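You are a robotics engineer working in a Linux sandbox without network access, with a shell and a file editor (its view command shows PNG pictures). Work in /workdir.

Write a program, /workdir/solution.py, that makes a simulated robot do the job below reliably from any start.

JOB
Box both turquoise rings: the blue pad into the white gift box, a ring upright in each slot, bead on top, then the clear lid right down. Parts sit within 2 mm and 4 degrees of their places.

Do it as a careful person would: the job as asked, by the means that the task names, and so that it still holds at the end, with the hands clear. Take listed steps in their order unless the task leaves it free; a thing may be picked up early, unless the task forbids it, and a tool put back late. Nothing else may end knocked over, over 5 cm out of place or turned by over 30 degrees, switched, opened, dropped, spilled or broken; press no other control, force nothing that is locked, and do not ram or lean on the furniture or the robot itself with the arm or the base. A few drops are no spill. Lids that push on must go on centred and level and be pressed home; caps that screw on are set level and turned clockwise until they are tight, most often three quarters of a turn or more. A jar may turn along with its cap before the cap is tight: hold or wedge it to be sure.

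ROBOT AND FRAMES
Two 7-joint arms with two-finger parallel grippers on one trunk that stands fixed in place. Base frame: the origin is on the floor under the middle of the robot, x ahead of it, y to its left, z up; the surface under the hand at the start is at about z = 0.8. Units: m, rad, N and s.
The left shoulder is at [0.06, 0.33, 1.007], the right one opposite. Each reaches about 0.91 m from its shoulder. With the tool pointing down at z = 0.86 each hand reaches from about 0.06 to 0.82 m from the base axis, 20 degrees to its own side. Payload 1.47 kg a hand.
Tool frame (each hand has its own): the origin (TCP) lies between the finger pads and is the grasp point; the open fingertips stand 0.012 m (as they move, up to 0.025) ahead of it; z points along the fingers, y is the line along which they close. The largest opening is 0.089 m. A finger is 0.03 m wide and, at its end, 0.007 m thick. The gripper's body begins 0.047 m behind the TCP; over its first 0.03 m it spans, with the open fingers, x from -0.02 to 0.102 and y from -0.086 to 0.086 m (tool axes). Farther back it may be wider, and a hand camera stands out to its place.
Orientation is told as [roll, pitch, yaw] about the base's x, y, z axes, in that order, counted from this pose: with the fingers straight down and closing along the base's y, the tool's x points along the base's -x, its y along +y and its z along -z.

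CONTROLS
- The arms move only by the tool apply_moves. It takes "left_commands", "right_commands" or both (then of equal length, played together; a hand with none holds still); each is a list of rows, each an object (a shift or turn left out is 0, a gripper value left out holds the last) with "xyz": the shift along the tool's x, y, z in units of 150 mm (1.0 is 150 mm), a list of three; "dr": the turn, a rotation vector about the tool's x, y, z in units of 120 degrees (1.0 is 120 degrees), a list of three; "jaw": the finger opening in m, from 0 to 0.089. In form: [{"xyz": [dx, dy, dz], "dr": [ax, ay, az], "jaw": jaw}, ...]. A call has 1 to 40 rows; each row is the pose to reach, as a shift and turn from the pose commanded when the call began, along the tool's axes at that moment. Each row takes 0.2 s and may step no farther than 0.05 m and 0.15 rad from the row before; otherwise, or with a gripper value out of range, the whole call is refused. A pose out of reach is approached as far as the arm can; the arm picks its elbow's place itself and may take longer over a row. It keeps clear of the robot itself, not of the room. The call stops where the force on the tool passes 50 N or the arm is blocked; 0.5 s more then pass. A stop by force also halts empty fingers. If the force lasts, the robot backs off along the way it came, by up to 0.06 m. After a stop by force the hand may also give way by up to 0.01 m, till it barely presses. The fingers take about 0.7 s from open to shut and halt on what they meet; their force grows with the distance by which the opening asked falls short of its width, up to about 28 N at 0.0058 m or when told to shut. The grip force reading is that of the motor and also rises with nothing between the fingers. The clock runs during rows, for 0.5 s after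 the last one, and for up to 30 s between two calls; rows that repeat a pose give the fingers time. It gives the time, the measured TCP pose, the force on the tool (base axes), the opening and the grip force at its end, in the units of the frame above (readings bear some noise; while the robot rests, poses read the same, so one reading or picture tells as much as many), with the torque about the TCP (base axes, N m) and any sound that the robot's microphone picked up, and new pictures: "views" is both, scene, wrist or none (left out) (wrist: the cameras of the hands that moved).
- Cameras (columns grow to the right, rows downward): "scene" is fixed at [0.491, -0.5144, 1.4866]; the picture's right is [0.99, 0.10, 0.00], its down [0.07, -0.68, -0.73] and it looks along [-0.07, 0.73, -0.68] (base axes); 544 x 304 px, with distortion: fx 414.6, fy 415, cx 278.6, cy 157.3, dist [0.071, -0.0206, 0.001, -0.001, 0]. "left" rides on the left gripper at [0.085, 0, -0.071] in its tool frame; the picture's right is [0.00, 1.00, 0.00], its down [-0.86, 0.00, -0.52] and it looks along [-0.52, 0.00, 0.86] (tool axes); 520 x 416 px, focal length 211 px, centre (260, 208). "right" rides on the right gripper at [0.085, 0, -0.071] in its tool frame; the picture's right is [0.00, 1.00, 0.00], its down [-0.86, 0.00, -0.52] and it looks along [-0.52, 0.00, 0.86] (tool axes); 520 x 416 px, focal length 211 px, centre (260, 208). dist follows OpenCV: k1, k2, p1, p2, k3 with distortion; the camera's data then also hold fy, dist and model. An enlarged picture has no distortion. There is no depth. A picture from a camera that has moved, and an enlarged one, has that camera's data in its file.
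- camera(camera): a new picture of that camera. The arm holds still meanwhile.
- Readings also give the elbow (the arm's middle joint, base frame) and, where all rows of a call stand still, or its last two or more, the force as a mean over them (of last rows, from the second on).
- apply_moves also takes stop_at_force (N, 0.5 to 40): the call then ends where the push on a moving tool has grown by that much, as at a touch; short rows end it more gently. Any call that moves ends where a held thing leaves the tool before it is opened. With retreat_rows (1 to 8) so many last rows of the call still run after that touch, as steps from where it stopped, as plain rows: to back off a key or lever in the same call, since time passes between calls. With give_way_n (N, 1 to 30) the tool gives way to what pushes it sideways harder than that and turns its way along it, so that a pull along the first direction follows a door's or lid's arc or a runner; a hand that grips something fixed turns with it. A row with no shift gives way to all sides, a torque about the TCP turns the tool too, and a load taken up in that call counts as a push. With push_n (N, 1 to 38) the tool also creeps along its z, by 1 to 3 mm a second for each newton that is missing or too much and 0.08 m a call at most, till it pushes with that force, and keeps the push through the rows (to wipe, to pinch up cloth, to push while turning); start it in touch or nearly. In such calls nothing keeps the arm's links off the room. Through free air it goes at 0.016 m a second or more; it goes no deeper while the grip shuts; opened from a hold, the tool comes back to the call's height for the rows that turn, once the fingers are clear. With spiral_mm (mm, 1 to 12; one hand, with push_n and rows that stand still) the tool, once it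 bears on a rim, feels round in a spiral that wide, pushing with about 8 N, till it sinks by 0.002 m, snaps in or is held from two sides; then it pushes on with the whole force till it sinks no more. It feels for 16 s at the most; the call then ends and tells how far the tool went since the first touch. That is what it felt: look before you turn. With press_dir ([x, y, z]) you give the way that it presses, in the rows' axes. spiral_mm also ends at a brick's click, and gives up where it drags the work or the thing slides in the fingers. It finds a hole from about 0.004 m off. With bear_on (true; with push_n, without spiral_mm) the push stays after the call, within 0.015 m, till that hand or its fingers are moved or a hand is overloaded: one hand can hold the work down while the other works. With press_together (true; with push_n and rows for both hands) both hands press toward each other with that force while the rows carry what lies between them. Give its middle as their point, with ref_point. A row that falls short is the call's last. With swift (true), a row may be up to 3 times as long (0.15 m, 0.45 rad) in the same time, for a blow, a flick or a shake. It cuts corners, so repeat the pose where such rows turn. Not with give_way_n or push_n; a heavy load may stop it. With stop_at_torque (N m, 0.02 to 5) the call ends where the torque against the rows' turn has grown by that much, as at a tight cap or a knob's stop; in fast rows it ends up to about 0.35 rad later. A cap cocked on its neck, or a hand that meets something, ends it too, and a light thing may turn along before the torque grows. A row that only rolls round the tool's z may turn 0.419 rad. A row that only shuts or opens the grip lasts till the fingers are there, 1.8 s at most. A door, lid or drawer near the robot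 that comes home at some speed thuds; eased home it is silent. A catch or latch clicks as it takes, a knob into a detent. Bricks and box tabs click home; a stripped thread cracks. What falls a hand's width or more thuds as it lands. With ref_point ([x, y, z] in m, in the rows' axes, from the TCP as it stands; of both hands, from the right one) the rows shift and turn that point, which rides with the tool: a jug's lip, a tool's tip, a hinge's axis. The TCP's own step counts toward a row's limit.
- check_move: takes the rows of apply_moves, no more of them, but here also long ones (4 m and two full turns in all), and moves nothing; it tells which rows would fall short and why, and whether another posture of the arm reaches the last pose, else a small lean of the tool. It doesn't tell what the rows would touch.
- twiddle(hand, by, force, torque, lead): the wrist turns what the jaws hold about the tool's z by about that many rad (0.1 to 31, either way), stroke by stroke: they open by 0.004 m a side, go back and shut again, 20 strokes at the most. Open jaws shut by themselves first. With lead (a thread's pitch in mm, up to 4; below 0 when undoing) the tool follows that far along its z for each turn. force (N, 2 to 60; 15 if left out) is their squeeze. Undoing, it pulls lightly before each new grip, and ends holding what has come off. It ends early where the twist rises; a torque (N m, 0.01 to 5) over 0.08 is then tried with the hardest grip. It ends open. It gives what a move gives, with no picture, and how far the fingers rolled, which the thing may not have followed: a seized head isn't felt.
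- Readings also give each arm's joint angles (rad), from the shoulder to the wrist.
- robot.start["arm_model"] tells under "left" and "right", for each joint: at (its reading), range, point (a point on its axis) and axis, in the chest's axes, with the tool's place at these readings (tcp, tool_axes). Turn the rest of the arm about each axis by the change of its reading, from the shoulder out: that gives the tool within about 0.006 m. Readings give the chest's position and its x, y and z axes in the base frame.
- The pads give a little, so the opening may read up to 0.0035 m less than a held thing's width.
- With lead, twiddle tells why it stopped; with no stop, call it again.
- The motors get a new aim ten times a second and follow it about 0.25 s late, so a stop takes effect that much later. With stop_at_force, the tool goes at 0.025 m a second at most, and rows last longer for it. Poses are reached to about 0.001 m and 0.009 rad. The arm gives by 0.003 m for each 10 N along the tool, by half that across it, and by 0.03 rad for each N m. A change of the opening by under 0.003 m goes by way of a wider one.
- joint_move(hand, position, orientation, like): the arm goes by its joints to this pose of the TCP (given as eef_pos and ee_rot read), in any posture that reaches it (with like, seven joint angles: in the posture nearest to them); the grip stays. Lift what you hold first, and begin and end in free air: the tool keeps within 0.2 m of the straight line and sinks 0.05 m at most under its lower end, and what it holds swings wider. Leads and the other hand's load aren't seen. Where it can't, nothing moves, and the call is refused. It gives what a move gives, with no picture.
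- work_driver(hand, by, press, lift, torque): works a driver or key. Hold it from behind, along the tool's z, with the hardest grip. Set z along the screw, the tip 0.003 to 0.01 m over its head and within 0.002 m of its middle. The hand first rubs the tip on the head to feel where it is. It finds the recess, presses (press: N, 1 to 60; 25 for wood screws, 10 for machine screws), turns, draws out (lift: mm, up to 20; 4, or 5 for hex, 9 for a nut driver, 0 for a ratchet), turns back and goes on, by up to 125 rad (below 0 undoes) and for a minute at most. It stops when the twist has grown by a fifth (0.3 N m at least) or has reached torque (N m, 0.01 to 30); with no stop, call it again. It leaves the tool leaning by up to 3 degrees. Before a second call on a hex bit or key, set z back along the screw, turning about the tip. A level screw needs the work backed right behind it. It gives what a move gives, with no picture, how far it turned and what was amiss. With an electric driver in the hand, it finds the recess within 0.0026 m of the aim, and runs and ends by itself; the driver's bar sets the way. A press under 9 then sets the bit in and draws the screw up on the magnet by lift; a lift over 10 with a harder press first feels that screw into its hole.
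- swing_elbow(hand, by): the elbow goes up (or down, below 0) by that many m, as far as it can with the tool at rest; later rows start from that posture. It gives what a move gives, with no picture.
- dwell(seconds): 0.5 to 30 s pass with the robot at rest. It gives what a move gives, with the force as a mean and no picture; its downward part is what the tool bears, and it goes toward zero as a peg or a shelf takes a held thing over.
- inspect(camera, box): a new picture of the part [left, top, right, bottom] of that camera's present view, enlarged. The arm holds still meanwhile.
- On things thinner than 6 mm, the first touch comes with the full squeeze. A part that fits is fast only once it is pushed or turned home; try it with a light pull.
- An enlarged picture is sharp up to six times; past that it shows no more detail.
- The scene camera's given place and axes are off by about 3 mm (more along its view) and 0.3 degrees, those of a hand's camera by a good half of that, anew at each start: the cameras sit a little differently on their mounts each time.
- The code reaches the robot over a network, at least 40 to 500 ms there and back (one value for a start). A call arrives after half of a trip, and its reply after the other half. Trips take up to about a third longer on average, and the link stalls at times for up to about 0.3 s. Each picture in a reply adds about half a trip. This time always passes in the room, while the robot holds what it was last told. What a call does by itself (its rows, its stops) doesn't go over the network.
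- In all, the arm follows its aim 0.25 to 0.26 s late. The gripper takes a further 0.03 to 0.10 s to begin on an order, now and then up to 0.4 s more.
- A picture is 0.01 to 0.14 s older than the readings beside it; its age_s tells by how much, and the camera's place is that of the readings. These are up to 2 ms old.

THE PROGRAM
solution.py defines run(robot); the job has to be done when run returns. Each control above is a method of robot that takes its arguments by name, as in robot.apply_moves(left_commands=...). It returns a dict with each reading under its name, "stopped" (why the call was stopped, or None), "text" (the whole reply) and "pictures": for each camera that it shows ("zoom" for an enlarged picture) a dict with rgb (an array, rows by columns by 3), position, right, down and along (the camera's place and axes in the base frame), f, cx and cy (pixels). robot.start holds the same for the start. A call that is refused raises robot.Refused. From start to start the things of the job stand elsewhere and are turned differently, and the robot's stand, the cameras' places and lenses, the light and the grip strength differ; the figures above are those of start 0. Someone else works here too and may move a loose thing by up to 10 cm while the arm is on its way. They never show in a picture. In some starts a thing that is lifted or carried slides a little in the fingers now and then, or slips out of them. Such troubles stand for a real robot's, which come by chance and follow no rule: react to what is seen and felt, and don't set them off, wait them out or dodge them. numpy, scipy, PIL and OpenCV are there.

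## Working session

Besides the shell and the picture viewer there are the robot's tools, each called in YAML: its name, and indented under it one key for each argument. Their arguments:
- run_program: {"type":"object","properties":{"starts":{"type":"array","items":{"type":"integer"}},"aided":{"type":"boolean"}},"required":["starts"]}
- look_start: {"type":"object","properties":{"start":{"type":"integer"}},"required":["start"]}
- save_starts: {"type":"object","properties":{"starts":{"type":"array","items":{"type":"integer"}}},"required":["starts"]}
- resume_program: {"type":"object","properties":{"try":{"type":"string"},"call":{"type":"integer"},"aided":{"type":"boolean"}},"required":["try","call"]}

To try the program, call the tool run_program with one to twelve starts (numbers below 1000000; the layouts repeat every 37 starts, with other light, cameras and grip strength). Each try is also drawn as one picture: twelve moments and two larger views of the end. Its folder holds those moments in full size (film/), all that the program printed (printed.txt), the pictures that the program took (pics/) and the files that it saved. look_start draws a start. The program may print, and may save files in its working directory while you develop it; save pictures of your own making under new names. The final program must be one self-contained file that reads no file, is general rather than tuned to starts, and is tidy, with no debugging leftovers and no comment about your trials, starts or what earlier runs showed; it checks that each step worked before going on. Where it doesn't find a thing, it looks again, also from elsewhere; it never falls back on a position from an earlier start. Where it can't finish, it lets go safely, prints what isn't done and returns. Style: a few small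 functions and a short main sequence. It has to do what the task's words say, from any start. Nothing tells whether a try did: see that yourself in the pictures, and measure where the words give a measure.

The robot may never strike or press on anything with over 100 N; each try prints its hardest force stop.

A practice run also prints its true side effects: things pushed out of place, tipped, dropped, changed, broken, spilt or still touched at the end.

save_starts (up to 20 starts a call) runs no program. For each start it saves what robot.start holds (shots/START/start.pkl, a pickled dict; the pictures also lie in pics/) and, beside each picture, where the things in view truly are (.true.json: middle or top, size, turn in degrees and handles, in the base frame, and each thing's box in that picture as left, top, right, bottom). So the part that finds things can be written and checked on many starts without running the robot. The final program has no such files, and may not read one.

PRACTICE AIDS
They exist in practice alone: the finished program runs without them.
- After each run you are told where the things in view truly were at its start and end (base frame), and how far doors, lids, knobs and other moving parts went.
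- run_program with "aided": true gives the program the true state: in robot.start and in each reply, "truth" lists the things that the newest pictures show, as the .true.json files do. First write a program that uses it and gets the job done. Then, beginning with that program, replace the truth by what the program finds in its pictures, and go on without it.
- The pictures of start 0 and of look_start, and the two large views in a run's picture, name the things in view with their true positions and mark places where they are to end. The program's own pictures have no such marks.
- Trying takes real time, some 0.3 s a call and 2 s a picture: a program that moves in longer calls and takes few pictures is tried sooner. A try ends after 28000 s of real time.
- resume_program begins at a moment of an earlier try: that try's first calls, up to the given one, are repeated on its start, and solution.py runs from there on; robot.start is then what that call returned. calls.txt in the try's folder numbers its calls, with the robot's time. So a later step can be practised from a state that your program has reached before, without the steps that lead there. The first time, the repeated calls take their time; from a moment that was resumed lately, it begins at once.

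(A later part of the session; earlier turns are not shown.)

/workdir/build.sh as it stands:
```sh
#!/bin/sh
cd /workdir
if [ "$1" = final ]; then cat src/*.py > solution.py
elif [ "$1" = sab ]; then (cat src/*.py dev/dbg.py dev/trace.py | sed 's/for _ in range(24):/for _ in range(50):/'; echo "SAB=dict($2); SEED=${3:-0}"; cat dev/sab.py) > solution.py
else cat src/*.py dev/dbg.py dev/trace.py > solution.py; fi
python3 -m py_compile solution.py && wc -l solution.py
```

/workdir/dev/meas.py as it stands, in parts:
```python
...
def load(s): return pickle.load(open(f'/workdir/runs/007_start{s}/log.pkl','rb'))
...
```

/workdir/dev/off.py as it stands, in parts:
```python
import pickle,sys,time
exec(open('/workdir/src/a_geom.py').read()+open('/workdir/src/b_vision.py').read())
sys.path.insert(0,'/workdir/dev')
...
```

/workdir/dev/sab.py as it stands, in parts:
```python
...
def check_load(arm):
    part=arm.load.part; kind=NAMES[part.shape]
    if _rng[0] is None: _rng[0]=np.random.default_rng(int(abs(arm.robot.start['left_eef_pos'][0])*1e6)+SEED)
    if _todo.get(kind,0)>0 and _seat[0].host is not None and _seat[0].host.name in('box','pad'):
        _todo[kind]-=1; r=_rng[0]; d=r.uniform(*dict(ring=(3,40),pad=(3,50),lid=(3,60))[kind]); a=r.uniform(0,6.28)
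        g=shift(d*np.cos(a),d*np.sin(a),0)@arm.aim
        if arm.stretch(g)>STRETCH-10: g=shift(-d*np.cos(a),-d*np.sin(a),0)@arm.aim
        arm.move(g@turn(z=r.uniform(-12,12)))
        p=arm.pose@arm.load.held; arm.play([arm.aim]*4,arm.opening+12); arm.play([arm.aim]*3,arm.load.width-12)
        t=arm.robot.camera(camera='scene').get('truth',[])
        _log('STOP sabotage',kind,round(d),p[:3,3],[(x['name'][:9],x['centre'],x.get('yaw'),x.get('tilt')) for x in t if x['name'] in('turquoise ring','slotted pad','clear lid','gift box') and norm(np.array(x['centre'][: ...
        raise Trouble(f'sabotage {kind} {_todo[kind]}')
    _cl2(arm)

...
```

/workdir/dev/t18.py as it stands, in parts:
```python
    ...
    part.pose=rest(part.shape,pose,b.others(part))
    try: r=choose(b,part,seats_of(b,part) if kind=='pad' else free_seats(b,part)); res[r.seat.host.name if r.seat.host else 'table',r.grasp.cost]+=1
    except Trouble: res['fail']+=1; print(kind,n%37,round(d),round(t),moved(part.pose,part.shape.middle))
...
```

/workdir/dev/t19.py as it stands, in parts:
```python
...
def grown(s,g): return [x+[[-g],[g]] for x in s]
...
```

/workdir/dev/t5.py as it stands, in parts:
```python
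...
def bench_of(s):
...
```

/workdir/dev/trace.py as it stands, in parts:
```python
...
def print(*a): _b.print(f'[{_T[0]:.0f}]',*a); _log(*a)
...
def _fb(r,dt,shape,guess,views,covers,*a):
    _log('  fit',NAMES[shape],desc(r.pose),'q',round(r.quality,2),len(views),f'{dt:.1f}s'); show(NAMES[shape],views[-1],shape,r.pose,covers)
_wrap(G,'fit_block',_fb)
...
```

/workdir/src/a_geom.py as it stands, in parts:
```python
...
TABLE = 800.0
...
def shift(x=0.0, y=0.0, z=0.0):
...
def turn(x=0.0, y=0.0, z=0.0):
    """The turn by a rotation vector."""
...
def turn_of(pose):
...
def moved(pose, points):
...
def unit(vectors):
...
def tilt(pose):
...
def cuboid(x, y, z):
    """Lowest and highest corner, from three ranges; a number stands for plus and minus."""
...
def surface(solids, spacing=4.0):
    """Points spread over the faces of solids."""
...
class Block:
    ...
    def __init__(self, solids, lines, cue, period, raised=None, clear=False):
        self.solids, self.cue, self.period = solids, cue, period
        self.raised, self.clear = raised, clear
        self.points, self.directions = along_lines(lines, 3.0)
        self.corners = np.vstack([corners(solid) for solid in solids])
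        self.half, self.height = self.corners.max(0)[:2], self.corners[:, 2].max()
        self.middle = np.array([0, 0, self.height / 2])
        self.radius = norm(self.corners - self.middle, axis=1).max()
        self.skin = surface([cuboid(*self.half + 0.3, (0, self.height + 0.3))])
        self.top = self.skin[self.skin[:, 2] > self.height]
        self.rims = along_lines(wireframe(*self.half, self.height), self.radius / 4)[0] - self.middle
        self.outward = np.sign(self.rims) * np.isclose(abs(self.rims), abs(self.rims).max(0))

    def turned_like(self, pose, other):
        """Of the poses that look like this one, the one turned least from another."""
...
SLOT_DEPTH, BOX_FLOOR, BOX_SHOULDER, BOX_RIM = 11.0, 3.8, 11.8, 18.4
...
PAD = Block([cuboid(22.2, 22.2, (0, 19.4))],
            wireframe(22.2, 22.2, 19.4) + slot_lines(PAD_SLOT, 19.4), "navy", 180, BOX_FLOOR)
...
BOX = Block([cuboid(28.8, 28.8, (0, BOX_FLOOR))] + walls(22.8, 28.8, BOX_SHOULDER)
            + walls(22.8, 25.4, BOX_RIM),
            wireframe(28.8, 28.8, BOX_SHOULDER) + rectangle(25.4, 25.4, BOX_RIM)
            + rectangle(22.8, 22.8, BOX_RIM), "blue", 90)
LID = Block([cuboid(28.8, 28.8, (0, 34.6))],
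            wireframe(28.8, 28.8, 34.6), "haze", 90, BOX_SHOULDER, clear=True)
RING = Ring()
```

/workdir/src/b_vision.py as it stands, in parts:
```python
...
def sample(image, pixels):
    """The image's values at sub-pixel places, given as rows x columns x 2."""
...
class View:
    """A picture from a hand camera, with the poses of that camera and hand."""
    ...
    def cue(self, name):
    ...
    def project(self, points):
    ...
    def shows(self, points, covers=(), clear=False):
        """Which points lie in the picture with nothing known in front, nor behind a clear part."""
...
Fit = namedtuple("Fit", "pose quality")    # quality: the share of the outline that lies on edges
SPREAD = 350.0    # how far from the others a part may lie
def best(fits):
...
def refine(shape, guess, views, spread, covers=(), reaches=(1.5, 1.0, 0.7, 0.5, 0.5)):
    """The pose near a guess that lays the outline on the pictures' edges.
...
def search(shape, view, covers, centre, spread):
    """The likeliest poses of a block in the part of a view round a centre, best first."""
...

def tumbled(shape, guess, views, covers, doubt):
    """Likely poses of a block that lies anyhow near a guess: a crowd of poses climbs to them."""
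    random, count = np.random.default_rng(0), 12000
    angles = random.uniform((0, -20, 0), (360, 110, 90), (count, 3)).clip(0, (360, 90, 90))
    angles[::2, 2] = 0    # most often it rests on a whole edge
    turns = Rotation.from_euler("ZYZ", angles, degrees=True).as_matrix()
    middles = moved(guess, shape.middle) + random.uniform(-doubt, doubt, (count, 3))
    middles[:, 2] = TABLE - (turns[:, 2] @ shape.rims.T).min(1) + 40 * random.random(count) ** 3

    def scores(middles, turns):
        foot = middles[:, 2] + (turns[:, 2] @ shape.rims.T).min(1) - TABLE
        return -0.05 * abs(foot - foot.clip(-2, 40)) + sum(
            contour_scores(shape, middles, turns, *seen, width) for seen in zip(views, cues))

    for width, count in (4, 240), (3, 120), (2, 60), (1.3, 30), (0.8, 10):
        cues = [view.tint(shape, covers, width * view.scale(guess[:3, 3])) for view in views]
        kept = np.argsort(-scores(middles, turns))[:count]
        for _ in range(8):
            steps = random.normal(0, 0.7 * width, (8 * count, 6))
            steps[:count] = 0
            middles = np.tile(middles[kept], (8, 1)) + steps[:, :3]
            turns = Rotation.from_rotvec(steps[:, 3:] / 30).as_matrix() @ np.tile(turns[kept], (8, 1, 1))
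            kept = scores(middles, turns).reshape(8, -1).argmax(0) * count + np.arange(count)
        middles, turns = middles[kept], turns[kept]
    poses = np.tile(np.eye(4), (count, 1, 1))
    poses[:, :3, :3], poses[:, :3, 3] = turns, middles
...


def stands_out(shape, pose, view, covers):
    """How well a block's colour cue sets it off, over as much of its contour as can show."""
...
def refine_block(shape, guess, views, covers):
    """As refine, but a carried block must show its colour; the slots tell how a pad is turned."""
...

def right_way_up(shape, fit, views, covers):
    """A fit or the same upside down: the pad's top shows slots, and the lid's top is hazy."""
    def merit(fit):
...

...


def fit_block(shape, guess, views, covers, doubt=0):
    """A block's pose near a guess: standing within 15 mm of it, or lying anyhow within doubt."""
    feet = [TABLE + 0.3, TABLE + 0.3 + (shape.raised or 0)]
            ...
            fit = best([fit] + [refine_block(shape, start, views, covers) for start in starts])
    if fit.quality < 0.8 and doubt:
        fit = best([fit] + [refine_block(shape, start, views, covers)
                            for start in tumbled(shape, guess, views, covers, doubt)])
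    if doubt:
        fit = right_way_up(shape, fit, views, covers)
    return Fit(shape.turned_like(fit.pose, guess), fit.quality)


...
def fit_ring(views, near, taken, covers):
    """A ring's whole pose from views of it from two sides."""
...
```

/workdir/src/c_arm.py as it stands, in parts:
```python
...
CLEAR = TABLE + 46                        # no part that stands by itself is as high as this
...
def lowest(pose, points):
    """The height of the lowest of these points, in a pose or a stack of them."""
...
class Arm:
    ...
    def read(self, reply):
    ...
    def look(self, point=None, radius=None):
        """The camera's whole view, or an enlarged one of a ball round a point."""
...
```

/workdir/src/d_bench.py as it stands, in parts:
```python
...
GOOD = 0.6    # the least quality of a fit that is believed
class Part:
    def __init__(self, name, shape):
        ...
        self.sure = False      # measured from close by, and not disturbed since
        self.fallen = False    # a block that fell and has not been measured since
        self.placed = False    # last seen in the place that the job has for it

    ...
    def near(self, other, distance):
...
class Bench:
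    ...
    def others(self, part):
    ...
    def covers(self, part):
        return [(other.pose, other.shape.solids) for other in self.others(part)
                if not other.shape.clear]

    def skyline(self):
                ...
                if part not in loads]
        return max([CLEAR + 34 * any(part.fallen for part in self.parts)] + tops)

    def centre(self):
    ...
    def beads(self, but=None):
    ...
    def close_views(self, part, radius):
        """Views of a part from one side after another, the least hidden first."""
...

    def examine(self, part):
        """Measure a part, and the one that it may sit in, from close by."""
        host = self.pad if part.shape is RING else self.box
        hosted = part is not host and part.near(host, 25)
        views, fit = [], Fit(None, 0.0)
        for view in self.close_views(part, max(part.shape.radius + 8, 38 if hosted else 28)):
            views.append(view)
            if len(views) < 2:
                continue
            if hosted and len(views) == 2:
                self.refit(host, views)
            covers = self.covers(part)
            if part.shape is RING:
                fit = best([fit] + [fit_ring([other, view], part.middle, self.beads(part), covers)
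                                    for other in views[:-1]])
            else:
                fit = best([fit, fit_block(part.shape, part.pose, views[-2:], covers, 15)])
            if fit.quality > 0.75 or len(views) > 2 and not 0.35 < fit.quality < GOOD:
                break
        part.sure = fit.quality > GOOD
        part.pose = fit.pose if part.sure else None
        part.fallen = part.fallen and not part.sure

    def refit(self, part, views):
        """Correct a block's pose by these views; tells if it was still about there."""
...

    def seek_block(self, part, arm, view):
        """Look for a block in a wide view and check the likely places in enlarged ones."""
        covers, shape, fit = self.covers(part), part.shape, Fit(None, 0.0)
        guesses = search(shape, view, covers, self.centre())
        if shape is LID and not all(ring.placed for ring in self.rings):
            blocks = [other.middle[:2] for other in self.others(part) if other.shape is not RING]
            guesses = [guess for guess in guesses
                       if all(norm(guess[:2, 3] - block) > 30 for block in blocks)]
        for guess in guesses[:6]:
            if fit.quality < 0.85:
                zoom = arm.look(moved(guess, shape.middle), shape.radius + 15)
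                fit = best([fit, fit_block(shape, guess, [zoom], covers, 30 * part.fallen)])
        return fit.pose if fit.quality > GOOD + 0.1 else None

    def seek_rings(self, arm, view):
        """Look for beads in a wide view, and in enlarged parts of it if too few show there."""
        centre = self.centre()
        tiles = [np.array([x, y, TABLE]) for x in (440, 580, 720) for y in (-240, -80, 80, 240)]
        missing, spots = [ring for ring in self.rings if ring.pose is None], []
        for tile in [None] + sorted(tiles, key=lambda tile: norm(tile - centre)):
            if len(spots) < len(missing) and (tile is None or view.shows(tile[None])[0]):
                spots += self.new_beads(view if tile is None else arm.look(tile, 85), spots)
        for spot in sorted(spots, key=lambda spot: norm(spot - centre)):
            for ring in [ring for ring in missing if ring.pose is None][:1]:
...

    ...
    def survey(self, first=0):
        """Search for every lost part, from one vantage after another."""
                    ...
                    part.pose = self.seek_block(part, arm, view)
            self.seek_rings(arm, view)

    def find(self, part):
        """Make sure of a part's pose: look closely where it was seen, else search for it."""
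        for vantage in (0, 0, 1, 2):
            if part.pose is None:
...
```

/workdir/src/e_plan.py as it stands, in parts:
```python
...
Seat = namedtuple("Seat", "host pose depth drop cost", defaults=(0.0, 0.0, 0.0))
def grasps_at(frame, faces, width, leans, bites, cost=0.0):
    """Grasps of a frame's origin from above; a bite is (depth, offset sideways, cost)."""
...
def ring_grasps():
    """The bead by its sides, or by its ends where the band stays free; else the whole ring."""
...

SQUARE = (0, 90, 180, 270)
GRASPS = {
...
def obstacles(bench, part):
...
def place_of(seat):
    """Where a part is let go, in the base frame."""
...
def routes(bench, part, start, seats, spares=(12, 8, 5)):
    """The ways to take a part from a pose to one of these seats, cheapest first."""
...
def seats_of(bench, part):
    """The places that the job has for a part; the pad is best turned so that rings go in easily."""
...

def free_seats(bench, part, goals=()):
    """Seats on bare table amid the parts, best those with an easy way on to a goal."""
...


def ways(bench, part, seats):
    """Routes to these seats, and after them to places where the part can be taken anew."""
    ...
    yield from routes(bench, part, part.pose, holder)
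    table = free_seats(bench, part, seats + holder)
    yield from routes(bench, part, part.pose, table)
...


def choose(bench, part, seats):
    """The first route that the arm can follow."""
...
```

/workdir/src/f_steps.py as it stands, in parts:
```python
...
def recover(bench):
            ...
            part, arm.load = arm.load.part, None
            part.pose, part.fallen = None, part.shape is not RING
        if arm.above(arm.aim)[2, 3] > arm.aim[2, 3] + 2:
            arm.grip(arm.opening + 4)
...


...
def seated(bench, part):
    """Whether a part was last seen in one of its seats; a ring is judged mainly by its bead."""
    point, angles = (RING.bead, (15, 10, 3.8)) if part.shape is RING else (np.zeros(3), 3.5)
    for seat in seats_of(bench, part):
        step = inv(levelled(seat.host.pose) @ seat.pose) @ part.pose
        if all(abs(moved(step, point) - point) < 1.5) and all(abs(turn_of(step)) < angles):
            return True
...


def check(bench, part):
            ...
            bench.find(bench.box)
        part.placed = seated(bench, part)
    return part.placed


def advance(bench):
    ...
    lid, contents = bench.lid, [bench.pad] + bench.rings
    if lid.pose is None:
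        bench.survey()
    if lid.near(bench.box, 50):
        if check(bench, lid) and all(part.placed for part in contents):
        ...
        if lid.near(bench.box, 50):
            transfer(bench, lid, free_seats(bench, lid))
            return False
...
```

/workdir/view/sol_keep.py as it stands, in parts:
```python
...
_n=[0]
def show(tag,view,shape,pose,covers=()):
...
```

```bash
cd /workdir && cat > dev/t23.py <<'E'
exec(open('/workdir/dev/t19.py').read().split("\nif __name__")[0])
data=pickle.load(open('dev/lids.pkl','rb'))
def haze(pose,V,cov,cue,k):
    top=moved(pose,LID.top*[k,k,1]); cov=cov+[(pose,[cuboid(29,29,1)])]
    h=np.hstack([sample(v.cue(cue),v.project(top[None]))[0][v.shows(top,v.covers+cov,True)] for v in V])
    return np.median(h) if len(h) else np.nan
for cue in('blue','haze'):
  for k in(.75,.85):
    for n in(1,2):
        e=[haze(x['pose'],V,x['covers'],cue,k)-haze(x['pose']@shift(z=34.6)@turn(x=180),V,x['covers'],cue,k) for x in data if x['kind']=='table' and len(x['raw'])==n for V in [[View(*r) for r in x['raw']]]]
        print(cue,k,n,np.sort(e)[:8],np.nanmedian(e),np.isnan(e).sum())
for x in data:
    if x['kind']!='seated': continue
    V=[View(*r) for r in x['raw']]; b=fit_block(BOX,x['box'],V,[(p,grown(s,-2)) for p,s in x['covers'] if len(s)<5]).pose
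    o=[]
    new=fit_block(LID,x['pose'],V,[(b if len(s)>5 else p,s) for p,s in x['covers']])
    for f in(refine(LID,x['pose'],V,(2,2,2,2,2,3)),new,refine(LID,new.pose,V,(2,2,2,2,2,3))):
        st=inv(b@shift(z=11.8))@LID.turned_like(f.pose,b); o+=[st[:3,3].round(1),round(norm(turn_of(st)),1),round(f.quality,2)]
    print(x['run'][:11],*o)
E
python3 dev/t23.py
```

```text
blue 0.75 1 [-0.05  0.05  0.08  0.14  0.14  0.15  0.15  0.16] 0.20032415 6
blue 0.75 2 [0.14 0.15 0.16 0.16 0.16 0.17 0.17 0.17] 0.17818291 0
blue 0.85 1 [-0.03  0.05  0.09  0.11  0.14  0.14  0.14  0.14] 0.19033268 4
blue 0.85 2 [0.13 0.13 0.16 0.16 0.16 0.16 0.17 0.17] 0.17134568 0
haze 0.75 1 [-0.02  0.06  0.07  0.1   0.14  0.14  0.15  0.15] 0.19588175 6
haze 0.75 2 [0.12 0.14 0.14 0.15 0.15 0.16 0.17 0.17] 0.17684838 0
haze 0.85 1 [-0.    0.05  0.08  0.1   0.12  0.13  0.14  0.14] 0.1836082 4
haze 0.85 2 [0.12 0.13 0.13 0.14 0.15 0.15 0.15 0.16] 0.16016178 0
015_start13 [0.8 0.  0. ] 0.5 0.84 [ 0.7 -0.   0. ] 0.5 0.96 [ 0.8 -0.   0.1] 0.5 0.87
015_start22 [-0.2 -2.2 -0.9] 0.9 0.92 [ 0.  -2.3 -0.8] 0.3 0.91 [-0.2 -2.1 -0.9] 0.8 0.84
015_start9 [ 0.4 -3.  -0.5] 0.5 0.67 [ 0.5 -3.5 -0.6] 0.7 0.68 [ 0.4 -3.  -0.5] 0.5 0.69
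016_start1 [-0.3  0.1 -1.3] 1.5 0.84 [-0.1  0.2 -1.4] 0.9 0.93 [-0.   0.3 -1.5] 0.7 0.78
016_start11 [ 0.3 -0.2 -0.1] 0.5 0.85 [ 0.2 -0.6  0.1] 0.9 0.93 [ 0.3 -0.2 -0.1] 0.4 0.85
016_start2 [ 2.2 -0.1 -0. ] 0.7 0.89 [ 2.4 -0.3  0.1] 0.7 0.95 [ 2.2 -0.1 -0. ] 0.7 0.9
016_start4 [-0.1  0.5  0.1] 0.5 0.89 [0.2 0.4 0.4] 0.6 0.94 [-0.1  0.5  0.2] 0.5 0.9
016_start5 [ 0.2 -0.3 -0.9] 0.6 0.93 [ 0.1 -0.3 -0.8] 0.4 0.99 [ 0.2 -0.2 -0.9] 0.6 0.93
016_start6 [ 0.1  0.  -0.5] 1.0 0.69 [-0.3 -0.7 -1. ] 0.9 0.59 [ 0.1 -1.4 -1.5] 1.1 0.7
016_start8 [ 0.1 -0.1  0.1] 0.7 0.81 [ 0.2 -0.1  0.2] 0.6 0.86 [ 0.1 -0.1  0.1] 0.4 0.82
021_start42 [ 0.3 -0.2 -1.1] 0.6 0.84 [ 0.3 -0.4 -0.9] 0.2 0.94 [ 0.3 -0.2 -1.1] 0.6 0.84
021_start44 [ 0.1 -0.1 -0.3] 0.4 0.9 [-0.  -0.1 -0.4] 0.3 0.95 [ 0.1 -0.1 -0.3] 0.4 0.9
021_start53 [-0.3  0.8  0.1] 0.4 0.79 [-0.3  0.7  0.1] 0.6 0.82 [-0.3  0.8  0.1] 0.4 0.8
021_start55 [-0.2 -0.2 -0.1] 1.3 0.66 [-0.1 -0.5 -0.1] 0.2 0.7 [-0.2 -0.3 -0. ] 1.2 0.67
021_start55 [-0.8  0.3 -0.2] 0.8 0.61 [ 1.7 -0.8 -1.7] 0.3 0.62 [ 1.6 -0.7 -1.6] 0.2 0.61
021_start61 [0.7 0.2 0.6] 0.3 0.93 [0.6 0.3 0.6] 0.2 0.98 [0.7 0.2 0.6] 0.4 0.92
021_start62 [ 2.1 -0.4  0.2] 0.7 0.53 [ 1.9  0.4 -0.3] 1.6 0.69 [ 2.2  0.3 -0.4] 1.5 0.7
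021_start68 [-0.1  0.2  0.3] 0.6 0.69 [-0.3 -0.   0.2] 0.9 0.89 [-0.2  0.2  0.3] 0.6 0.69
```

```bash
cd /workdir && grep -h 'SEATED lid' runs/0*/trace.txt | cut -c1-80 | awk '{$1="";print}' | head -24; python3 - <<'E'
def sub(f,a,b,n=1):
    s=open(f).read(); assert s.count(a)>=1,(f,a); open(f,'w').write(s.replace(a,b) if n==0 else s.replace(a,b,n))
A,B,C,D,E,F=['src/'+n for n in('a_geom.py','b_vision.py','c_arm.py','d_bench.py','e_plan.py','f_steps.py')]
sub(A,'''        self.top = self.skin[self.skin[:, 2] > self.height]
''','')
s=open(B).read()
i=s.index('def right_way_up('); j=s.index('def fit_block(')
s=s[:i]+'''def top_haze(pose, views, covers):
    """How hazy the lid's top looks in this pose, where it is not in line with its open side."""
    top = moved(pose, surface([cuboid(24, 24, (LID.height, LID.height))]))
    covers = covers + [(pose, [cuboid(*LID.half, 1)])]
    hazes = np.hstack([sample(view.cue("haze"), view.project(top[None]))[0]
                       [view.shows(top, view.covers + covers, True)] for view in views])
    return np.median(hazes) if len(hazes) else np.nan


def right_way_up(shape, fit, views, covers):
    """A fit or the same upside down: a pad's top shows slots, and a lid's top is the hazier end."""
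    flipped = fit.pose @ shift(z=shape.height) @ turn(x=180)
    if shape is LID:
        more = top_haze(flipped, views, covers) - top_haze(fit.pose, views, covers)
        wrong = more > 0 if np.isfinite(more) else tilt(flipped) < tilt(fit.pose)
        return Fit(flipped, fit.quality) if wrong else fit
    return max(fit, refine_block(shape, flipped, views, covers), key=lambda fit: fit.quality
               + 0.12 * any(moved(inv(fit.pose), view.eye)[2] > PAD.height + 20 for view in views))


'''+s[j:]
s=s.replace('''def fit_block(shape, guess, views, covers, doubt=0):
    """A block's pose near a guess: standing within 15 mm of it, or lying anyhow within doubt."""''','''def fit_block(shape, guess, views, covers, anyhow=False):
    """A block's pose: standing within 15 mm of a guess, or lying anyhow within twice that."""''')
s=s.replace('''    if fit.quality < 0.8 and doubt:
        fit = best([fit] + [refine_block(shape, start, views, covers)
                            for start in tumbled(shape, guess, views, covers, doubt)])
    if doubt:
''','''    if anyhow:
        starts = tumbled(shape, guess, views, covers) if fit.quality < 0.85 else []
        fit = best([fit] + [refine_block(shape, start, views, covers) for start in starts])
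''')
s=s.replace('def tumbled(shape, guess, views, covers, doubt):','def tumbled(shape, guess, views, covers):').replace('uniform(-doubt, doubt, (count, 3))','uniform(-30, 30, (count, 3))')
open(B,'w').write(s)

sub(D,'''        self.fallen = False    # a block that fell and has not been measured since
''','''        self.fell = None       # where a block left the fingers; it may lie anyhow until placed
''')
sub(D,'''        return [(other.pose, other.shape.solids) for other in self.others(part)
                if not other.shape.clear]
''','''        """The solids that may hide a part's edges, or be taken for those of a clear one."""
        margin = np.array([[-2], [2]]) * part.shape.clear
        return [(other.pose, [solid + margin for solid in other.shape.solids])
                for other in self.others(part) if not other.shape.clear]
''')
sub(D,'''        return max([CLEAR + 34 * any(part.fallen for part in self.parts)] + tops)
''','''        unsure = any(part.fell is not None and not part.sure for part in set(self.parts) - set(loads))
        return max([CLEAR + 34 * unsure] + tops)
''')
s=open(D).read()
i=s.index('    def examine('); j=s.index('    def refit(')
s=s[:i]+'''    def examine(self, part):
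        """Measure a part, and the one that it may sit in, from close by."""
        host, fell = self.pad if part.shape is RING else self.box, part.fell is not None
        hosted = part is not host and part.near(host, 25)
        views, fit = [], Fit(None, 0.0)
        for view in self.close_views(part, max(part.shape.radius + 8 + 25 * fell, 38 if hosted else 28)):
            views.append(view)
            if len(views) < 2:
                continue
            if hosted and len(views) == 2:
                self.refit(host, views)
            covers = self.covers(part)
            if part.shape is RING:
                fit = best([fit] + [fit_ring([other, view], part.middle, self.beads(part), covers)
                                    for other in views[:-1]])
            else:
                anyhow = fell or hosted and len(views) > 2 and fit.quality < GOOD
                fit = best([fit, fit_block(part.shape, part.pose, views[-2:], covers, anyhow)])
            if fit.quality > 0.75 or len(views) > 2 and not 0.35 < fit.quality < GOOD:
                break
        part.sure = fit.quality > GOOD
        part.pose = fit.pose if part.sure else None

'''+s[j:]
i=s.index('    def seek_block('); j=s.index('    def seek_rings(')
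s=s[:i]+'''    def seek_block(self, part, arm, view):
        """Look for a block in a wide view and check the likely places in enlarged ones."""
        covers, shape, fit = self.covers(part), part.shape, Fit(None, 0.0)
        guesses = search(shape, view, covers, self.centre(), SPREAD)[:6]
        if shape is LID and self.box.pose is not None:
            guesses.append(self.box.pose @ shift(z=BOX_SHOULDER))
        for guess in guesses:
            if fit.quality < 0.85:
                zoom = arm.look(moved(guess, shape.middle), shape.radius + 15)
                fit = best([fit, fit_block(shape, guess, [zoom], covers)])
        return fit.pose if fit.quality > GOOD + 0.1 else None

    def seek_fallen(self, part, view):
        """Look closely at the likely places round the one where a block fell, and at the box."""
        guesses = search(part.shape, view, self.covers(part), part.fell, SPREAD / 2)[:2]
        if self.box.pose is not None:
            guesses.append(self.box.pose @ shift(z=BOX_SHOULDER))
        for guess in guesses:
            if part.pose is None:
                part.pose = guess
                self.examine(part)

'''+s[j:]
s=s.replace('''            self.seek_rings(arm, view)
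''','''            self.seek_rings(arm, view)
            for part in self.parts:
                if part.pose is None and part.fell is not None:
                    self.seek_fallen(part, view)
''')
open(D,'w').write(s)
sub(F,'''            part.pose, part.fallen = None, part.shape is not RING
''','''            part.pose = None
            part.fell = None if part.shape is RING else np.r_[arm.pose[:2, 3], TABLE]
''')
sub(F,'''        part.placed = seated(bench, part)
''','''        part.placed = seated(bench, part)
        part.fell = None if part.placed else part.fell
''')
sub(F,'''    if lid.pose is None:
        bench.survey()
''','''    if lid.fell is not None:
        bench.find(lid)
    elif lid.pose is None:
        bench.survey()
''')
sub(F,'''    point, angles = (RING.bead, (15, 10, 3.8)) if part.shape is RING else (np.zeros(3), 3.5)
''','''    point, offsets, angles = np.zeros(3), (3, 3, 2), 3.5
    if part.shape is RING:
        point, offsets, angles = RING.bead, 1.5, (15, 10, 3.8)
''')
sub(F,"- point) < 1.5)","- point) < offsets)")

s=open(E).read()
i=s.index('SQUARE = '); j=s.index('HOLDS = ')
s=s[:i]+'''def block_grasps(shape, width, bites):
    """A block's sides from above, and from all round to turn it over."""
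    top, middle = shift(z=shape.height), shift(*shape.middle)
    return (grasps_at(top, SQUARE, width, range(-48, 49, 4), bites)
            + grasps_at(middle, SQUARE, width, range(-180, 180, 5), [(-1, 0, 20), (-7, 0, 25)]))


SQUARE = (0, 90, 180, 270)
GRASPS = {
    PAD: block_grasps(PAD, 45, [(8, 0, 0), (5.5, 0, 4), (5.5, 12, 15), (3.5, 12, 25)]),
    LID: block_grasps(LID, 58, [(15, 0, 0), (8, 0, 4)]),
    RING: ring_grasps(),
}
'''+s[j:]
i=s.index('def free_seats('); j=s.index('def ways(')
s=s[:i]+'''def free_spot(bench, part):
    """A place on bare table amid the parts."""
    points = obstacles(bench, None)
    x, y, _ = np.median([other.middle for other in bench.others(part)], axis=0)
    spots = np.array(list(product(np.arange(-60, 91, 15) + min(x, 580), np.arange(-120, 121, 15) + y)))
    rooms = np.array([norm(points[:, :2] - spot, axis=1).min() for spot in spots])
    fares = np.minimum(rooms, part.shape.radius + 35) - 0.1 * norm(spots - (540, 0), axis=1)
    return shift(*spots[fares.argmax()], TABLE)


def onward(bench, part, pose, goals):
    """The cost of the best way on from a pose to one of these seats."""
    return next((route.cost for route in routes(bench, part, pose, goals)), 200)


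def ring_rests(bench, ring, goals):
    """Seats for a ring on bare table, best those with an easy way on to a goal."""
    spot, seats, lying = free_spot(bench, ring), [], tilt(ring.pose) > 55
    rests = [shift(z=3.5) @ turn(x=slant) for slant in (81, -81)] if lying else [shift(z=9.8)]
    for yaw, rest in product(range(0, 360, 30), rests):
        pose = spot @ turn(z=yaw) @ rest
        seats.append(Seat(None, pose, cost=onward(bench, ring, pose, goals)))
        if lying:    # from the edge of its bead a ring lies down by itself
            edge = shift(z=5.2) @ pose @ turn(x=24 * np.sign(pose[2, 1]))
            seats.append(Seat(None, edge, drop=2, cost=seats[-1].cost + 20))
    pose = shift(*-ring.pose[:3, 3]) @ ring.pose    # a last resort: put down as it is
    pose = shift(z=-lowest(pose, RING.skin)) @ pose
    return seats + [Seat(None, spot @ turn(z=yaw) @ pose, drop=1, cost=300) for yaw in SQUARE]


def block_rests(bench, block, goals):
    """Seats for a block on bare table: upright, or on its side as a step to that. Let go at a
    slant it settles by itself."""
    spot, seats = free_spot(bench, block), []
    for slants in (0, 24, 36), (90, 100):
        goals = list(goals) + seats[::3]
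        for yaw in range(0, 360, 30):
            poses = [turn(z=yaw) @ turn(x=slant) @ turn(z=face) @ shift(*-block.shape.middle)
                     for face, slant in product(SQUARE, slants)]
            poses = [spot @ shift(z=-lowest(pose, block.shape.corners)) @ pose for pose in poses]
            later = onward(bench, block, poses[0], goals) + slants[0]
            seats += [Seat(None, pose, cost=later + abs(tilt(pose) - slants[0])) for pose in poses]
    return seats


'''+s[j:]
s=s.replace("table = free_seats(bench, part, seats + holder)","table = (ring_rests if part.shape is RING else block_rests)(bench, part, seats + holder)")
open(E,'w').write(s)
sub(F,"free_seats(bench, lid)","[]")
E
sed -i 's/free_seats(b,part)/[]/' dev/t18.py
cat > dev/t24.py <<'E'
exec(open('/workdir/dev/t5.py').read().split("if __name__")[0])
rng=np.random.default_rng(1)
def settle(shape,pose):
    m=moved(pose,shape.middle); ax=np.argmax(abs(pose[2,:3])) if tilt(pose)>60 else 2; up=np.eye(3)[ax]*np.sign(pose[2,ax])
    sw=np.cross(pose[:3,:3]@up,[0,0,1]); sw=unit(sw)*np.degrees(np.arcsin(min(1,norm(sw))))
    p=shift(*m)@turn(*sw)@shift(*-m)@pose; return shift(z=800-lowest(p,shape.corners))@p
for kind in('pad','lid'):
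  for slant in(90,180):
    out=[]
    for n in range(14):
        b=bench_of((n*5+slant)%37)
        if any(p.pose is None for p in b.parts): continue
        part=getattr(b,kind)
        if kind=='lid':
            b.pad.pose=b.box.pose@shift(z=3.8)
            for r,y in zip(b.rings,(1,-1)): r.pose=b.pad.pose@shift(y=10.45*y,z=18.3)
        while 1:
            d=rng.uniform(45,90); az=rng.uniform(0,6.28)
            part.pose=settle(part.shape,shift(d*np.cos(az),d*np.sin(az))@b.box.pose@turn(z=rng.uniform(0,360))@turn(y=slant)@shift(*-part.shape.middle))
            P=moved(part.pose,part.shape.skin); O=obstacles(b,part)
            if min(norm(P-o,axis=1).min() for o in O[::3])>4: break
        s=f'{part.middle[:2].round()}'; t=time.time()
        for _ in range(5):
            try: r=choose(b,part,seats_of(b,part))
            except Trouble: s+=' FAIL'; break
            e=[p@r.grasp.hold for p in(part.pose,place_of(r.seat))]
            s+=f' {"box" if r.seat.host else round(tilt(r.seat.pose))}({180-tilt(e[0]):.0f}/{180-tilt(e[1]):.0f})'
            if r.seat.host: break
            part.pose=settle(part.shape,place_of(r.seat))
        print(kind,slant,s,f'{time.time()-t:.0f}s',flush=True)
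E
python3 dev/t24.py
```

```text
 SEATED lid [ 0.64 -0.02 -0.27] [ 0.4 -0.12 0.1 ]
 SEATED lid [ 0.26 0.1 -0.47] [0.51 0.36 0.65]
 SEATED lid [-0.35 -0.26 -0.23] [-0.03 -0.13 0.05]
 SEATED lid [ 0.44 -0.15 -0.44] [-0.24 -0.08 -0.07]
 SEATED lid [-0.3 0.16 -0.3 ] [-0.45 0.08 -0.05]
 SEATED lid [ 0.21 -0. -0.21] [-0.02 0.62 0.04]
 SEATED lid [-0.13 0.48 -0.25] [ 0.23 0.24 -0.08]
 SEATED lid [ 0.21 -0.16 -0.32] [ 0.4 -0.35 0.08]
 SEATED lid [-0.16 -0.28 -0.44] [ 0.02 0.08 -0.04]
 SEATED lid [-0.37 -0.15 -0.37] [0.06 0.16 0.03]
 SEATED lid [ 0.48 -0.22 0.08] [-0.07 0.49 0.12]
 SEATED lid [ 0.23 -0.16 -0.25] [ 0.16 -0.54 0.15]
 SEATED lid [-0.23 0.56 -0.3 ] [-0.06 0.25 0.03]
 SEATED lid [-0.18 0.33 -0.28] [ 0.25 -0.06 -0.14]
 SEATED lid [ 0.62 -0. -0.21] [-0.36 -0.26 0.31]
 SEATED lid [ 0.29 -0.14 -0.45] [ 0.41 -0.1 0.03]
 SEATED lid [ 0.27 0.02 -0.63] [-0.07 -0.24 -0.31]
pad 90 [645.  26.] 24(42/24) box(4/4) 4s
pad 90 [595.  52.] 24(42/24) box(8/8) 4s
pad 90 [699.  94.] 24(42/24) box(0/0) 3s
pad 90 [704.  12.] 24(58/8) box(12/12) 4s
pad 90 [600.  91.] 24(25/41) box(0/0) 3s
pad 90 [ 572. -217.] 24(42/24) box(0/0) 3s
pad 90 [ 635. -126.] 24(42/24) box(0/0) 3s
pad 90 [664.  -2.] 24(35/31) box(0/0) 3s
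pad 90 [ 592. -112.] 24(42/24) box(0/0) 3s
pad 90 [704.  19.] 24(42/24) box(4/4) 3s
pad 90 [ 701. -102.] 24(50/16) box(0/0) 2s
pad 90 [619.  47.] 36(0/54) box(0/0) 3s
pad 90 [671. -85.] 24(15/51) box(0/0) 2s
pad 90 [688.  75.] 36(0/54) box(0/0) 2s
pad 180 [708.  -2.] 100(45/35) 24(42/24) box(8/8) 5s
pad 180 [561.  19.] 100(25/55) 24(42/24) box(0/0) 5s
pad 180 [610. -29.] 100(25/55) 24(50/16) box(8/8) 5s
pad 180 [652. -68.] 100(25/55) 24(42/24) box(0/0) 5s
pad 180 [595.  87.] 100(25/55) 24(50/16) box(0/0) 5s
pad 180 [624. -32.] 100(25/55) 24(42/24) box(4/4) 5s
pad 180 [650.   2.] 100(25/55) 24(42/24) box(4/4) 4s
pad 180 [ 704. -154.] FAIL 3s
pad 180 [ 600. -124.] 100(25/55) 24(42/24) box(0/0) 4s
pad 180 [583. -41.] 100(25/55) 24(42/24) box(0/0) 5s
pad 180 [605. -94.] 100(25/55) 24(50/16) box(0/0) 5s
pad 180 [632. -95.] 100(25/55) 24(42/24) box(12/12) 6s
pad 180 [636.  93.] 100(25/55) 24(42/24) box(8/8) 8s
pad 180 [637.  47.] 100(25/55) 24(42/24) box(0/0) 7s
lid 90 [ 652. -124.] box(54/36) 0s
lid 90 [730.  -5.] 90(20/20) box(54/36) 3s
lid 90 [581.  73.] box(54/36) 0s
lid 90 [793. -33.] box(54/36) 0s
lid 90 [650. 176.] 24(10/56) box(0/0) 3s
lid 90 [ 611. -198.] box(54/36) 0s
lid 90 [ 588. -232.] box(54/36) 0s
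lid 90 [623. -27.] 24(10/56) box(0/0) 3s
lid 90 [ 651. -190.] box(54/36) 0s
lid 90 [713.   3.] box(54/36) 0s
lid 90 [628.  33.] 0(54/36) box(0/0) 3s
lid 90 [ 592. -109.] box(50/40) 0s
lid 90 [686. -62.] 36(5/59) box(0/0) 3s
lid 90 [607. 115.] box(50/40) 0s
lid 180 [ 617. -117.] 90(30/60) box(54/36) 3s
lid 180 [681. 114.] 90(30/60) box(54/36) 3s
lid 180 [669. -55.] 90(30/60) box(54/36) 3s
lid 180 [ 574. -117.] 90(30/60) box(54/36) 3s
lid 180 [560. -47.] 90(30/60) box(54/36) 3s
lid 180 [630. -47.] 90(30/60) box(54/36) 3s
lid 180 [684.  94.] 90(30/60) box(54/36) 3s
lid 180 [ 639. -136.] 90(30/60) box(54/36) 3s
lid 180 [720. -23.] 100(50/30) box(54/36) 2s
lid 180 [603. -32.] 90(30/60) box(54/36) 3s
lid 180 [504. -36.] 90(30/60) box(54/36) 2s
lid 180 [638. -81.] 90(30/60) box(54/36) 2s
lid 180 [786.  68.] 100(45/35) box(54/36) 2s
lid 180 [650. -50.] 90(30/60) box(54/36) 2s
```

```bash
cd /workdir && python3 - <<'E'
def sub(f,a,b,n=1):
    s=open(f).read(); assert s.count(a)>=1,(f,a); open(f,'w').write(s.replace(a,b) if n==0 else s.replace(a,b,n))
E='src/e_plan.py'
sub(E,"for slants in (0, 24, 36), (90, 100):","for slants in (0, 24, 36), (90, 100), (180,):")
sub(E,'''upright, or on its side as a step to that. Let go at a
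    slant it settles by itself."""''','''upright, or other rests as steps to that. Let go at a
    slant it settles by itself."""''')
sub('dev/trace.py',"'q',round(r.quality,2),len(views),f'{dt:.1f}s'); show(","'q',round(r.quality,2),len(views),'c%.2f'%np.mean([stands_out(shape,r.pose,v,covers) for v in views]),f'{dt:.1f}s ov{_n[0]+1}'); show(")
sub('dev/sab.py',"if x['name'] in('turquoise ring','slotted pad','clear lid','gift box') and","if kind in x['name'] and 'holder' not in x['name'] and")
E
./build.sh sab "pad=1,lid=2"
```

```text
1580 solution.py
```

run_program:
  starts: [3,15,12,14]
  aided: true

```text
start 3: the program ran to its end; ended at 1988 s after 1095 calls; force stops 0; side effects: none; picture: runs/024_start3/film.png
truly, at the start (base frame, m): gift box middle [0.567, -0.106, 0.809], turned 166.0 degrees; slotted pad middle [0.57, 0.019, 0.81], turned 88.0 degrees; turquoise ring middle [0.432, -0.249, 0.813], turned 167.0 degrees; turquoise ring middle [0.505, -0.146, 0.813], turned 138.0 degrees; clear lid middle [0.52, -0.257, 0.817], turned -95.0 degrees; ring holder middle [0.47, -0.067, 0.809], turned -90.0 degrees; drying cloth middle [0.551, 0.203, 0.801]; side nippers middle [0.476, -0.444, 0.806], turned 92.0 degrees; buffing block middle [0.796, -0.164, 0.824]; side nippers handle middle [0.514, -0.449, 0.806], turned to 25.0 degrees (shut 25.0, open 0.0)
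truly, at the end (base frame, m): gift box middle [0.562, -0.11, 0.809], turned 167.0 degrees; slotted pad middle [0.562, -0.11, 0.814], turned 77.0 degrees; turquoise ring middle [0.572, -0.112, 0.826], turned -101.0 degrees; turquoise ring middle [0.542, -0.105, 0.826], turned 77.0 degrees; clear lid middle [0.658, 0.013, 0.817], turned -180.0 degrees; side nippers middle [0.476, -0.444, 0.806], turned 92.0 degrees; side nippers handle middle [0.514, -0.449, 0.806], turned to 25.0 degrees (shut 25.0, open 0.0); drying cloth middle [0.551, 0.203, 0.801]; ring holder middle [0.468, -0.066, 0.809], turned -90.0 degrees; round-nose pliers handle middle [0.674, -0.45, 0.806], turned to 18.3 degrees (shut 18.0, open 0.0); round-nose pliers middle [0.704, -0.424, 0.805], turned -32.0 degrees
truly, parts that move: side nippers handle turns from 25 (shut) to 0 (open) degrees: 25 at the start, 25 to 25 on the way, 25 at the end; round-nose pliers handle turns from 18 (shut) to 0 (open) degrees: 18.3 at the start, 18.3 to 18.3 on the way, 18.3 at the end
[169] Trouble: sabotage pad 0
[461] Trouble: sabotage lid 1
[699] Trouble: sabotage lid 0
[1153] Trouble: the second ring has slipped
[1216] Trouble: no way to take hold of the first ring
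[1346] Trouble: the fingers did not get round the first ring
[1420] Trouble: the fingers did not get round the first ring
[1478] Trouble: no way to take hold of the first ring
[1750] Trouble: no way to take hold of the first ring
[1967] Trouble: no way to take hold of the first ring
[1987] Not in place: first ring, lid

start 15: the program ran to its end; ended at 1196 s after 767 calls; force stops 0; side effects: none; picture: runs/024_start15/film.png
truly, at the start (base frame, m): gift box middle [0.542, 0.032, 0.809], turned -88.0 degrees; slotted pad middle [0.45, 0.03, 0.81], turned 156.0 degrees; turquoise ring middle [0.449, -0.135, 0.813], turned 67.0 degrees; turquoise ring middle [0.673, -0.124, 0.813], turned 66.0 degrees; clear lid middle [0.671, -0.211, 0.817], turned -168.0 degrees; ring holder middle [0.47, -0.067, 0.809], turned -90.0 degrees; drying cloth middle [0.551, 0.203, 0.801]; side nippers middle [0.476, -0.444, 0.806], turned 92.0 degrees; side nippers handle middle [0.514, -0.449, 0.806], turned to 25.0 degrees (shut 25.0, open 0.0); lamp shade middle [0.617, -0.543, 1.149], turned to 0.0 degrees (shut -40.0, open 40.0); round-nose pliers middle [0.704, -0.424, 0.805], turned -32.0 degrees
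truly, at the end (base frame, m): gift box middle [0.54, 0.032, 0.809], turned -88.0 degrees; slotted pad middle [0.541, 0.032, 0.814], turned 92.0 degrees; turquoise ring middle [0.53, 0.032, 0.826], turned 93.0 degrees; turquoise ring middle [0.551, 0.033, 0.826], turned 92.0 degrees; clear lid middle [0.54, 0.032, 0.829], turned 92.0 degrees; side nippers middle [0.476, -0.444, 0.806], turned 92.0 degrees; side nippers handle middle [0.514, -0.449, 0.806], turned to 25.0 degrees (shut 25.0, open 0.0); drying cloth middle [0.551, 0.203, 0.801]; ring holder middle [0.47, -0.067, 0.809], turned -90.0 degrees; lamp shade middle [0.617, -0.543, 1.149], turned to 0.0 degrees (shut -40.0, open 40.0); round-nose pliers handle middle [0.674, -0.45, 0.806], turned to 18.3 degrees (shut 18.0, open 0.0); round-nose pliers middle [0.704, -0.424, 0.805], turned -32.0 degrees
truly, parts that move: side nippers handle turns from 25 (shut) to 0 (open) degrees: 25 at the start, 25 to 25 on the way, 25 at the end; lamp shade turns from -40 (shut) to 40 (open) degrees: 0 at the start, 0 to 0 on the way, 0 at the end; round-nose pliers handle turns from 18 (shut) to 0 (open) degrees: 18.3 at the start, 18.3 to 18.3 on the way, 18.3 at the end
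[114] Trouble: the right hand met something or lost its load
[189] Trouble: the right hand met something or lost its load
[270] Trouble: sabotage pad 0
[728] Trouble: sabotage lid 1
[921] Trouble: sabotage lid 0
[1041] Trouble: the fingers did not get round the lid
[1196] Both rings are boxed.

start 12: the program ran to its end; ended at 1228 s after 750 calls; force stops 0; side effects: none; picture: runs/024_start12/film.png
truly, at the start (base frame, m): gift box middle [0.647, -0.109, 0.809], turned 6.0 degrees; slotted pad middle [0.679, -0.02, 0.81], turned -136.0 degrees; turquoise ring middle [0.553, -0.121, 0.813], turned -159.0 degrees; turquoise ring middle [0.628, 0.035, 0.813], turned -11.0 degrees; clear lid middle [0.647, -0.24, 0.817], turned -39.0 degrees; ring holder middle [0.52, -0.067, 0.809], turned -90.0 degrees; side nippers middle [0.526, -0.444, 0.806], turned 92.0 degrees; side nippers handle middle [0.564, -0.449, 0.806], turned to 25.0 degrees (shut 25.0, open 0.0); drying cloth middle [0.601, 0.203, 0.801]
truly, at the end (base frame, m): gift box middle [0.652, -0.109, 0.809], turned 8.0 degrees; slotted pad middle [0.652, -0.109, 0.814], turned 98.0 degrees; turquoise ring middle [0.641, -0.11, 0.826], turned 99.0 degrees; turquoise ring middle [0.662, -0.108, 0.826], turned -82.0 degrees; clear lid middle [0.652, -0.109, 0.829], turned -82.0 degrees; side nippers middle [0.526, -0.444, 0.806], turned 92.0 degrees; side nippers handle middle [0.564, -0.449, 0.806], turned to 25.0 degrees (shut 25.0, open 0.0); drying cloth middle [0.601, 0.203, 0.801]; ring holder middle [0.52, -0.067, 0.809], turned -90.0 degrees
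truly, parts that move: side nippers handle turns from 25 (shut) to 0 (open) degrees: 25 at the start, 25 to 25 on the way, 25 at the end; round-nose pliers handle turns from 18 (shut) to 0 (open) degrees: 18.3 at the start, 18.3 to 18.3 on the way, 18.3 at the end
[124] Trouble: sabotage pad 0
[603] Trouble: sabotage lid 1
[806] Trouble: sabotage lid 0
[1032] Trouble: the fingers did not close on the lid
[1228] Both rings are boxed.

start 14: the program ran to its end; ended at 1624 s after 893 calls; force stops 0; side effects: none; picture: runs/024_start14/film.png
truly, at the start (base frame, m): gift box middle [0.668, -0.074, 0.809], turned 151.0 degrees; slotted pad middle [0.558, 0.047, 0.81], turned 114.0 degrees; turquoise ring middle [0.544, -0.137, 0.813], turned -15.0 degrees; turquoise ring middle [0.61, -0.14, 0.813], turned 120.0 degrees; clear lid middle [0.583, -0.254, 0.817], turned -160.0 degrees; side nippers middle [0.526, -0.444, 0.806], turned 92.0 degrees; ring holder middle [0.52, -0.067, 0.809], turned -90.0 degrees; side nippers handle middle [0.564, -0.449, 0.806], turned to 25.0 degrees (shut 25.0, open 0.0); lamp shade middle [0.667, -0.543, 1.149], turned to 0.0 degrees (shut -40.0, open 40.0); drying cloth middle [0.601, 0.203, 0.801]
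truly, at the end (base frame, m): gift box middle [0.671, -0.075, 0.809], turned 150.0 degrees; slotted pad middle [0.67, -0.075, 0.814], turned 60.0 degrees; turquoise ring middle [0.679, -0.081, 0.826], turned -120.0 degrees; turquoise ring middle [0.661, -0.07, 0.826], turned 60.0 degrees; clear lid middle [0.671, -0.076, 0.829], turned 60.0 degrees; side nippers middle [0.526, -0.444, 0.806], turned 92.0 degrees; side nippers handle middle [0.564, -0.449, 0.806], turned to 25.0 degrees (shut 25.0, open 0.0); drying cloth middle [0.601, 0.203, 0.801]; ring holder middle [0.52, -0.067, 0.809], turned -90.0 degrees; lamp shade middle [0.667, -0.543, 1.149], turned to 0.0 degrees (shut -40.0, open 40.0)
truly, parts that move: side nippers handle turns from 25 (shut) to 0 (open) degrees: 25 at the start, 25 to 25 on the way, 25 at the end; lamp shade turns from -40 (shut) to 40 (open) degrees: 0 at the start, 0 to 0 on the way, 0 at the end; round-nose pliers handle turns from 18 (shut) to 0 (open) degrees: 18.3 at the start, 18.3 to 18.3 on the way, 18.3 at the end
[130] Trouble: sabotage pad 0
[201] Trouble: the fingers did not close on the pad
[367] Trouble: the pad is not where it was
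[788] Trouble: sabotage lid 1
[996] Trouble: sabotage lid 0
[1624] Both rings are boxed.
```

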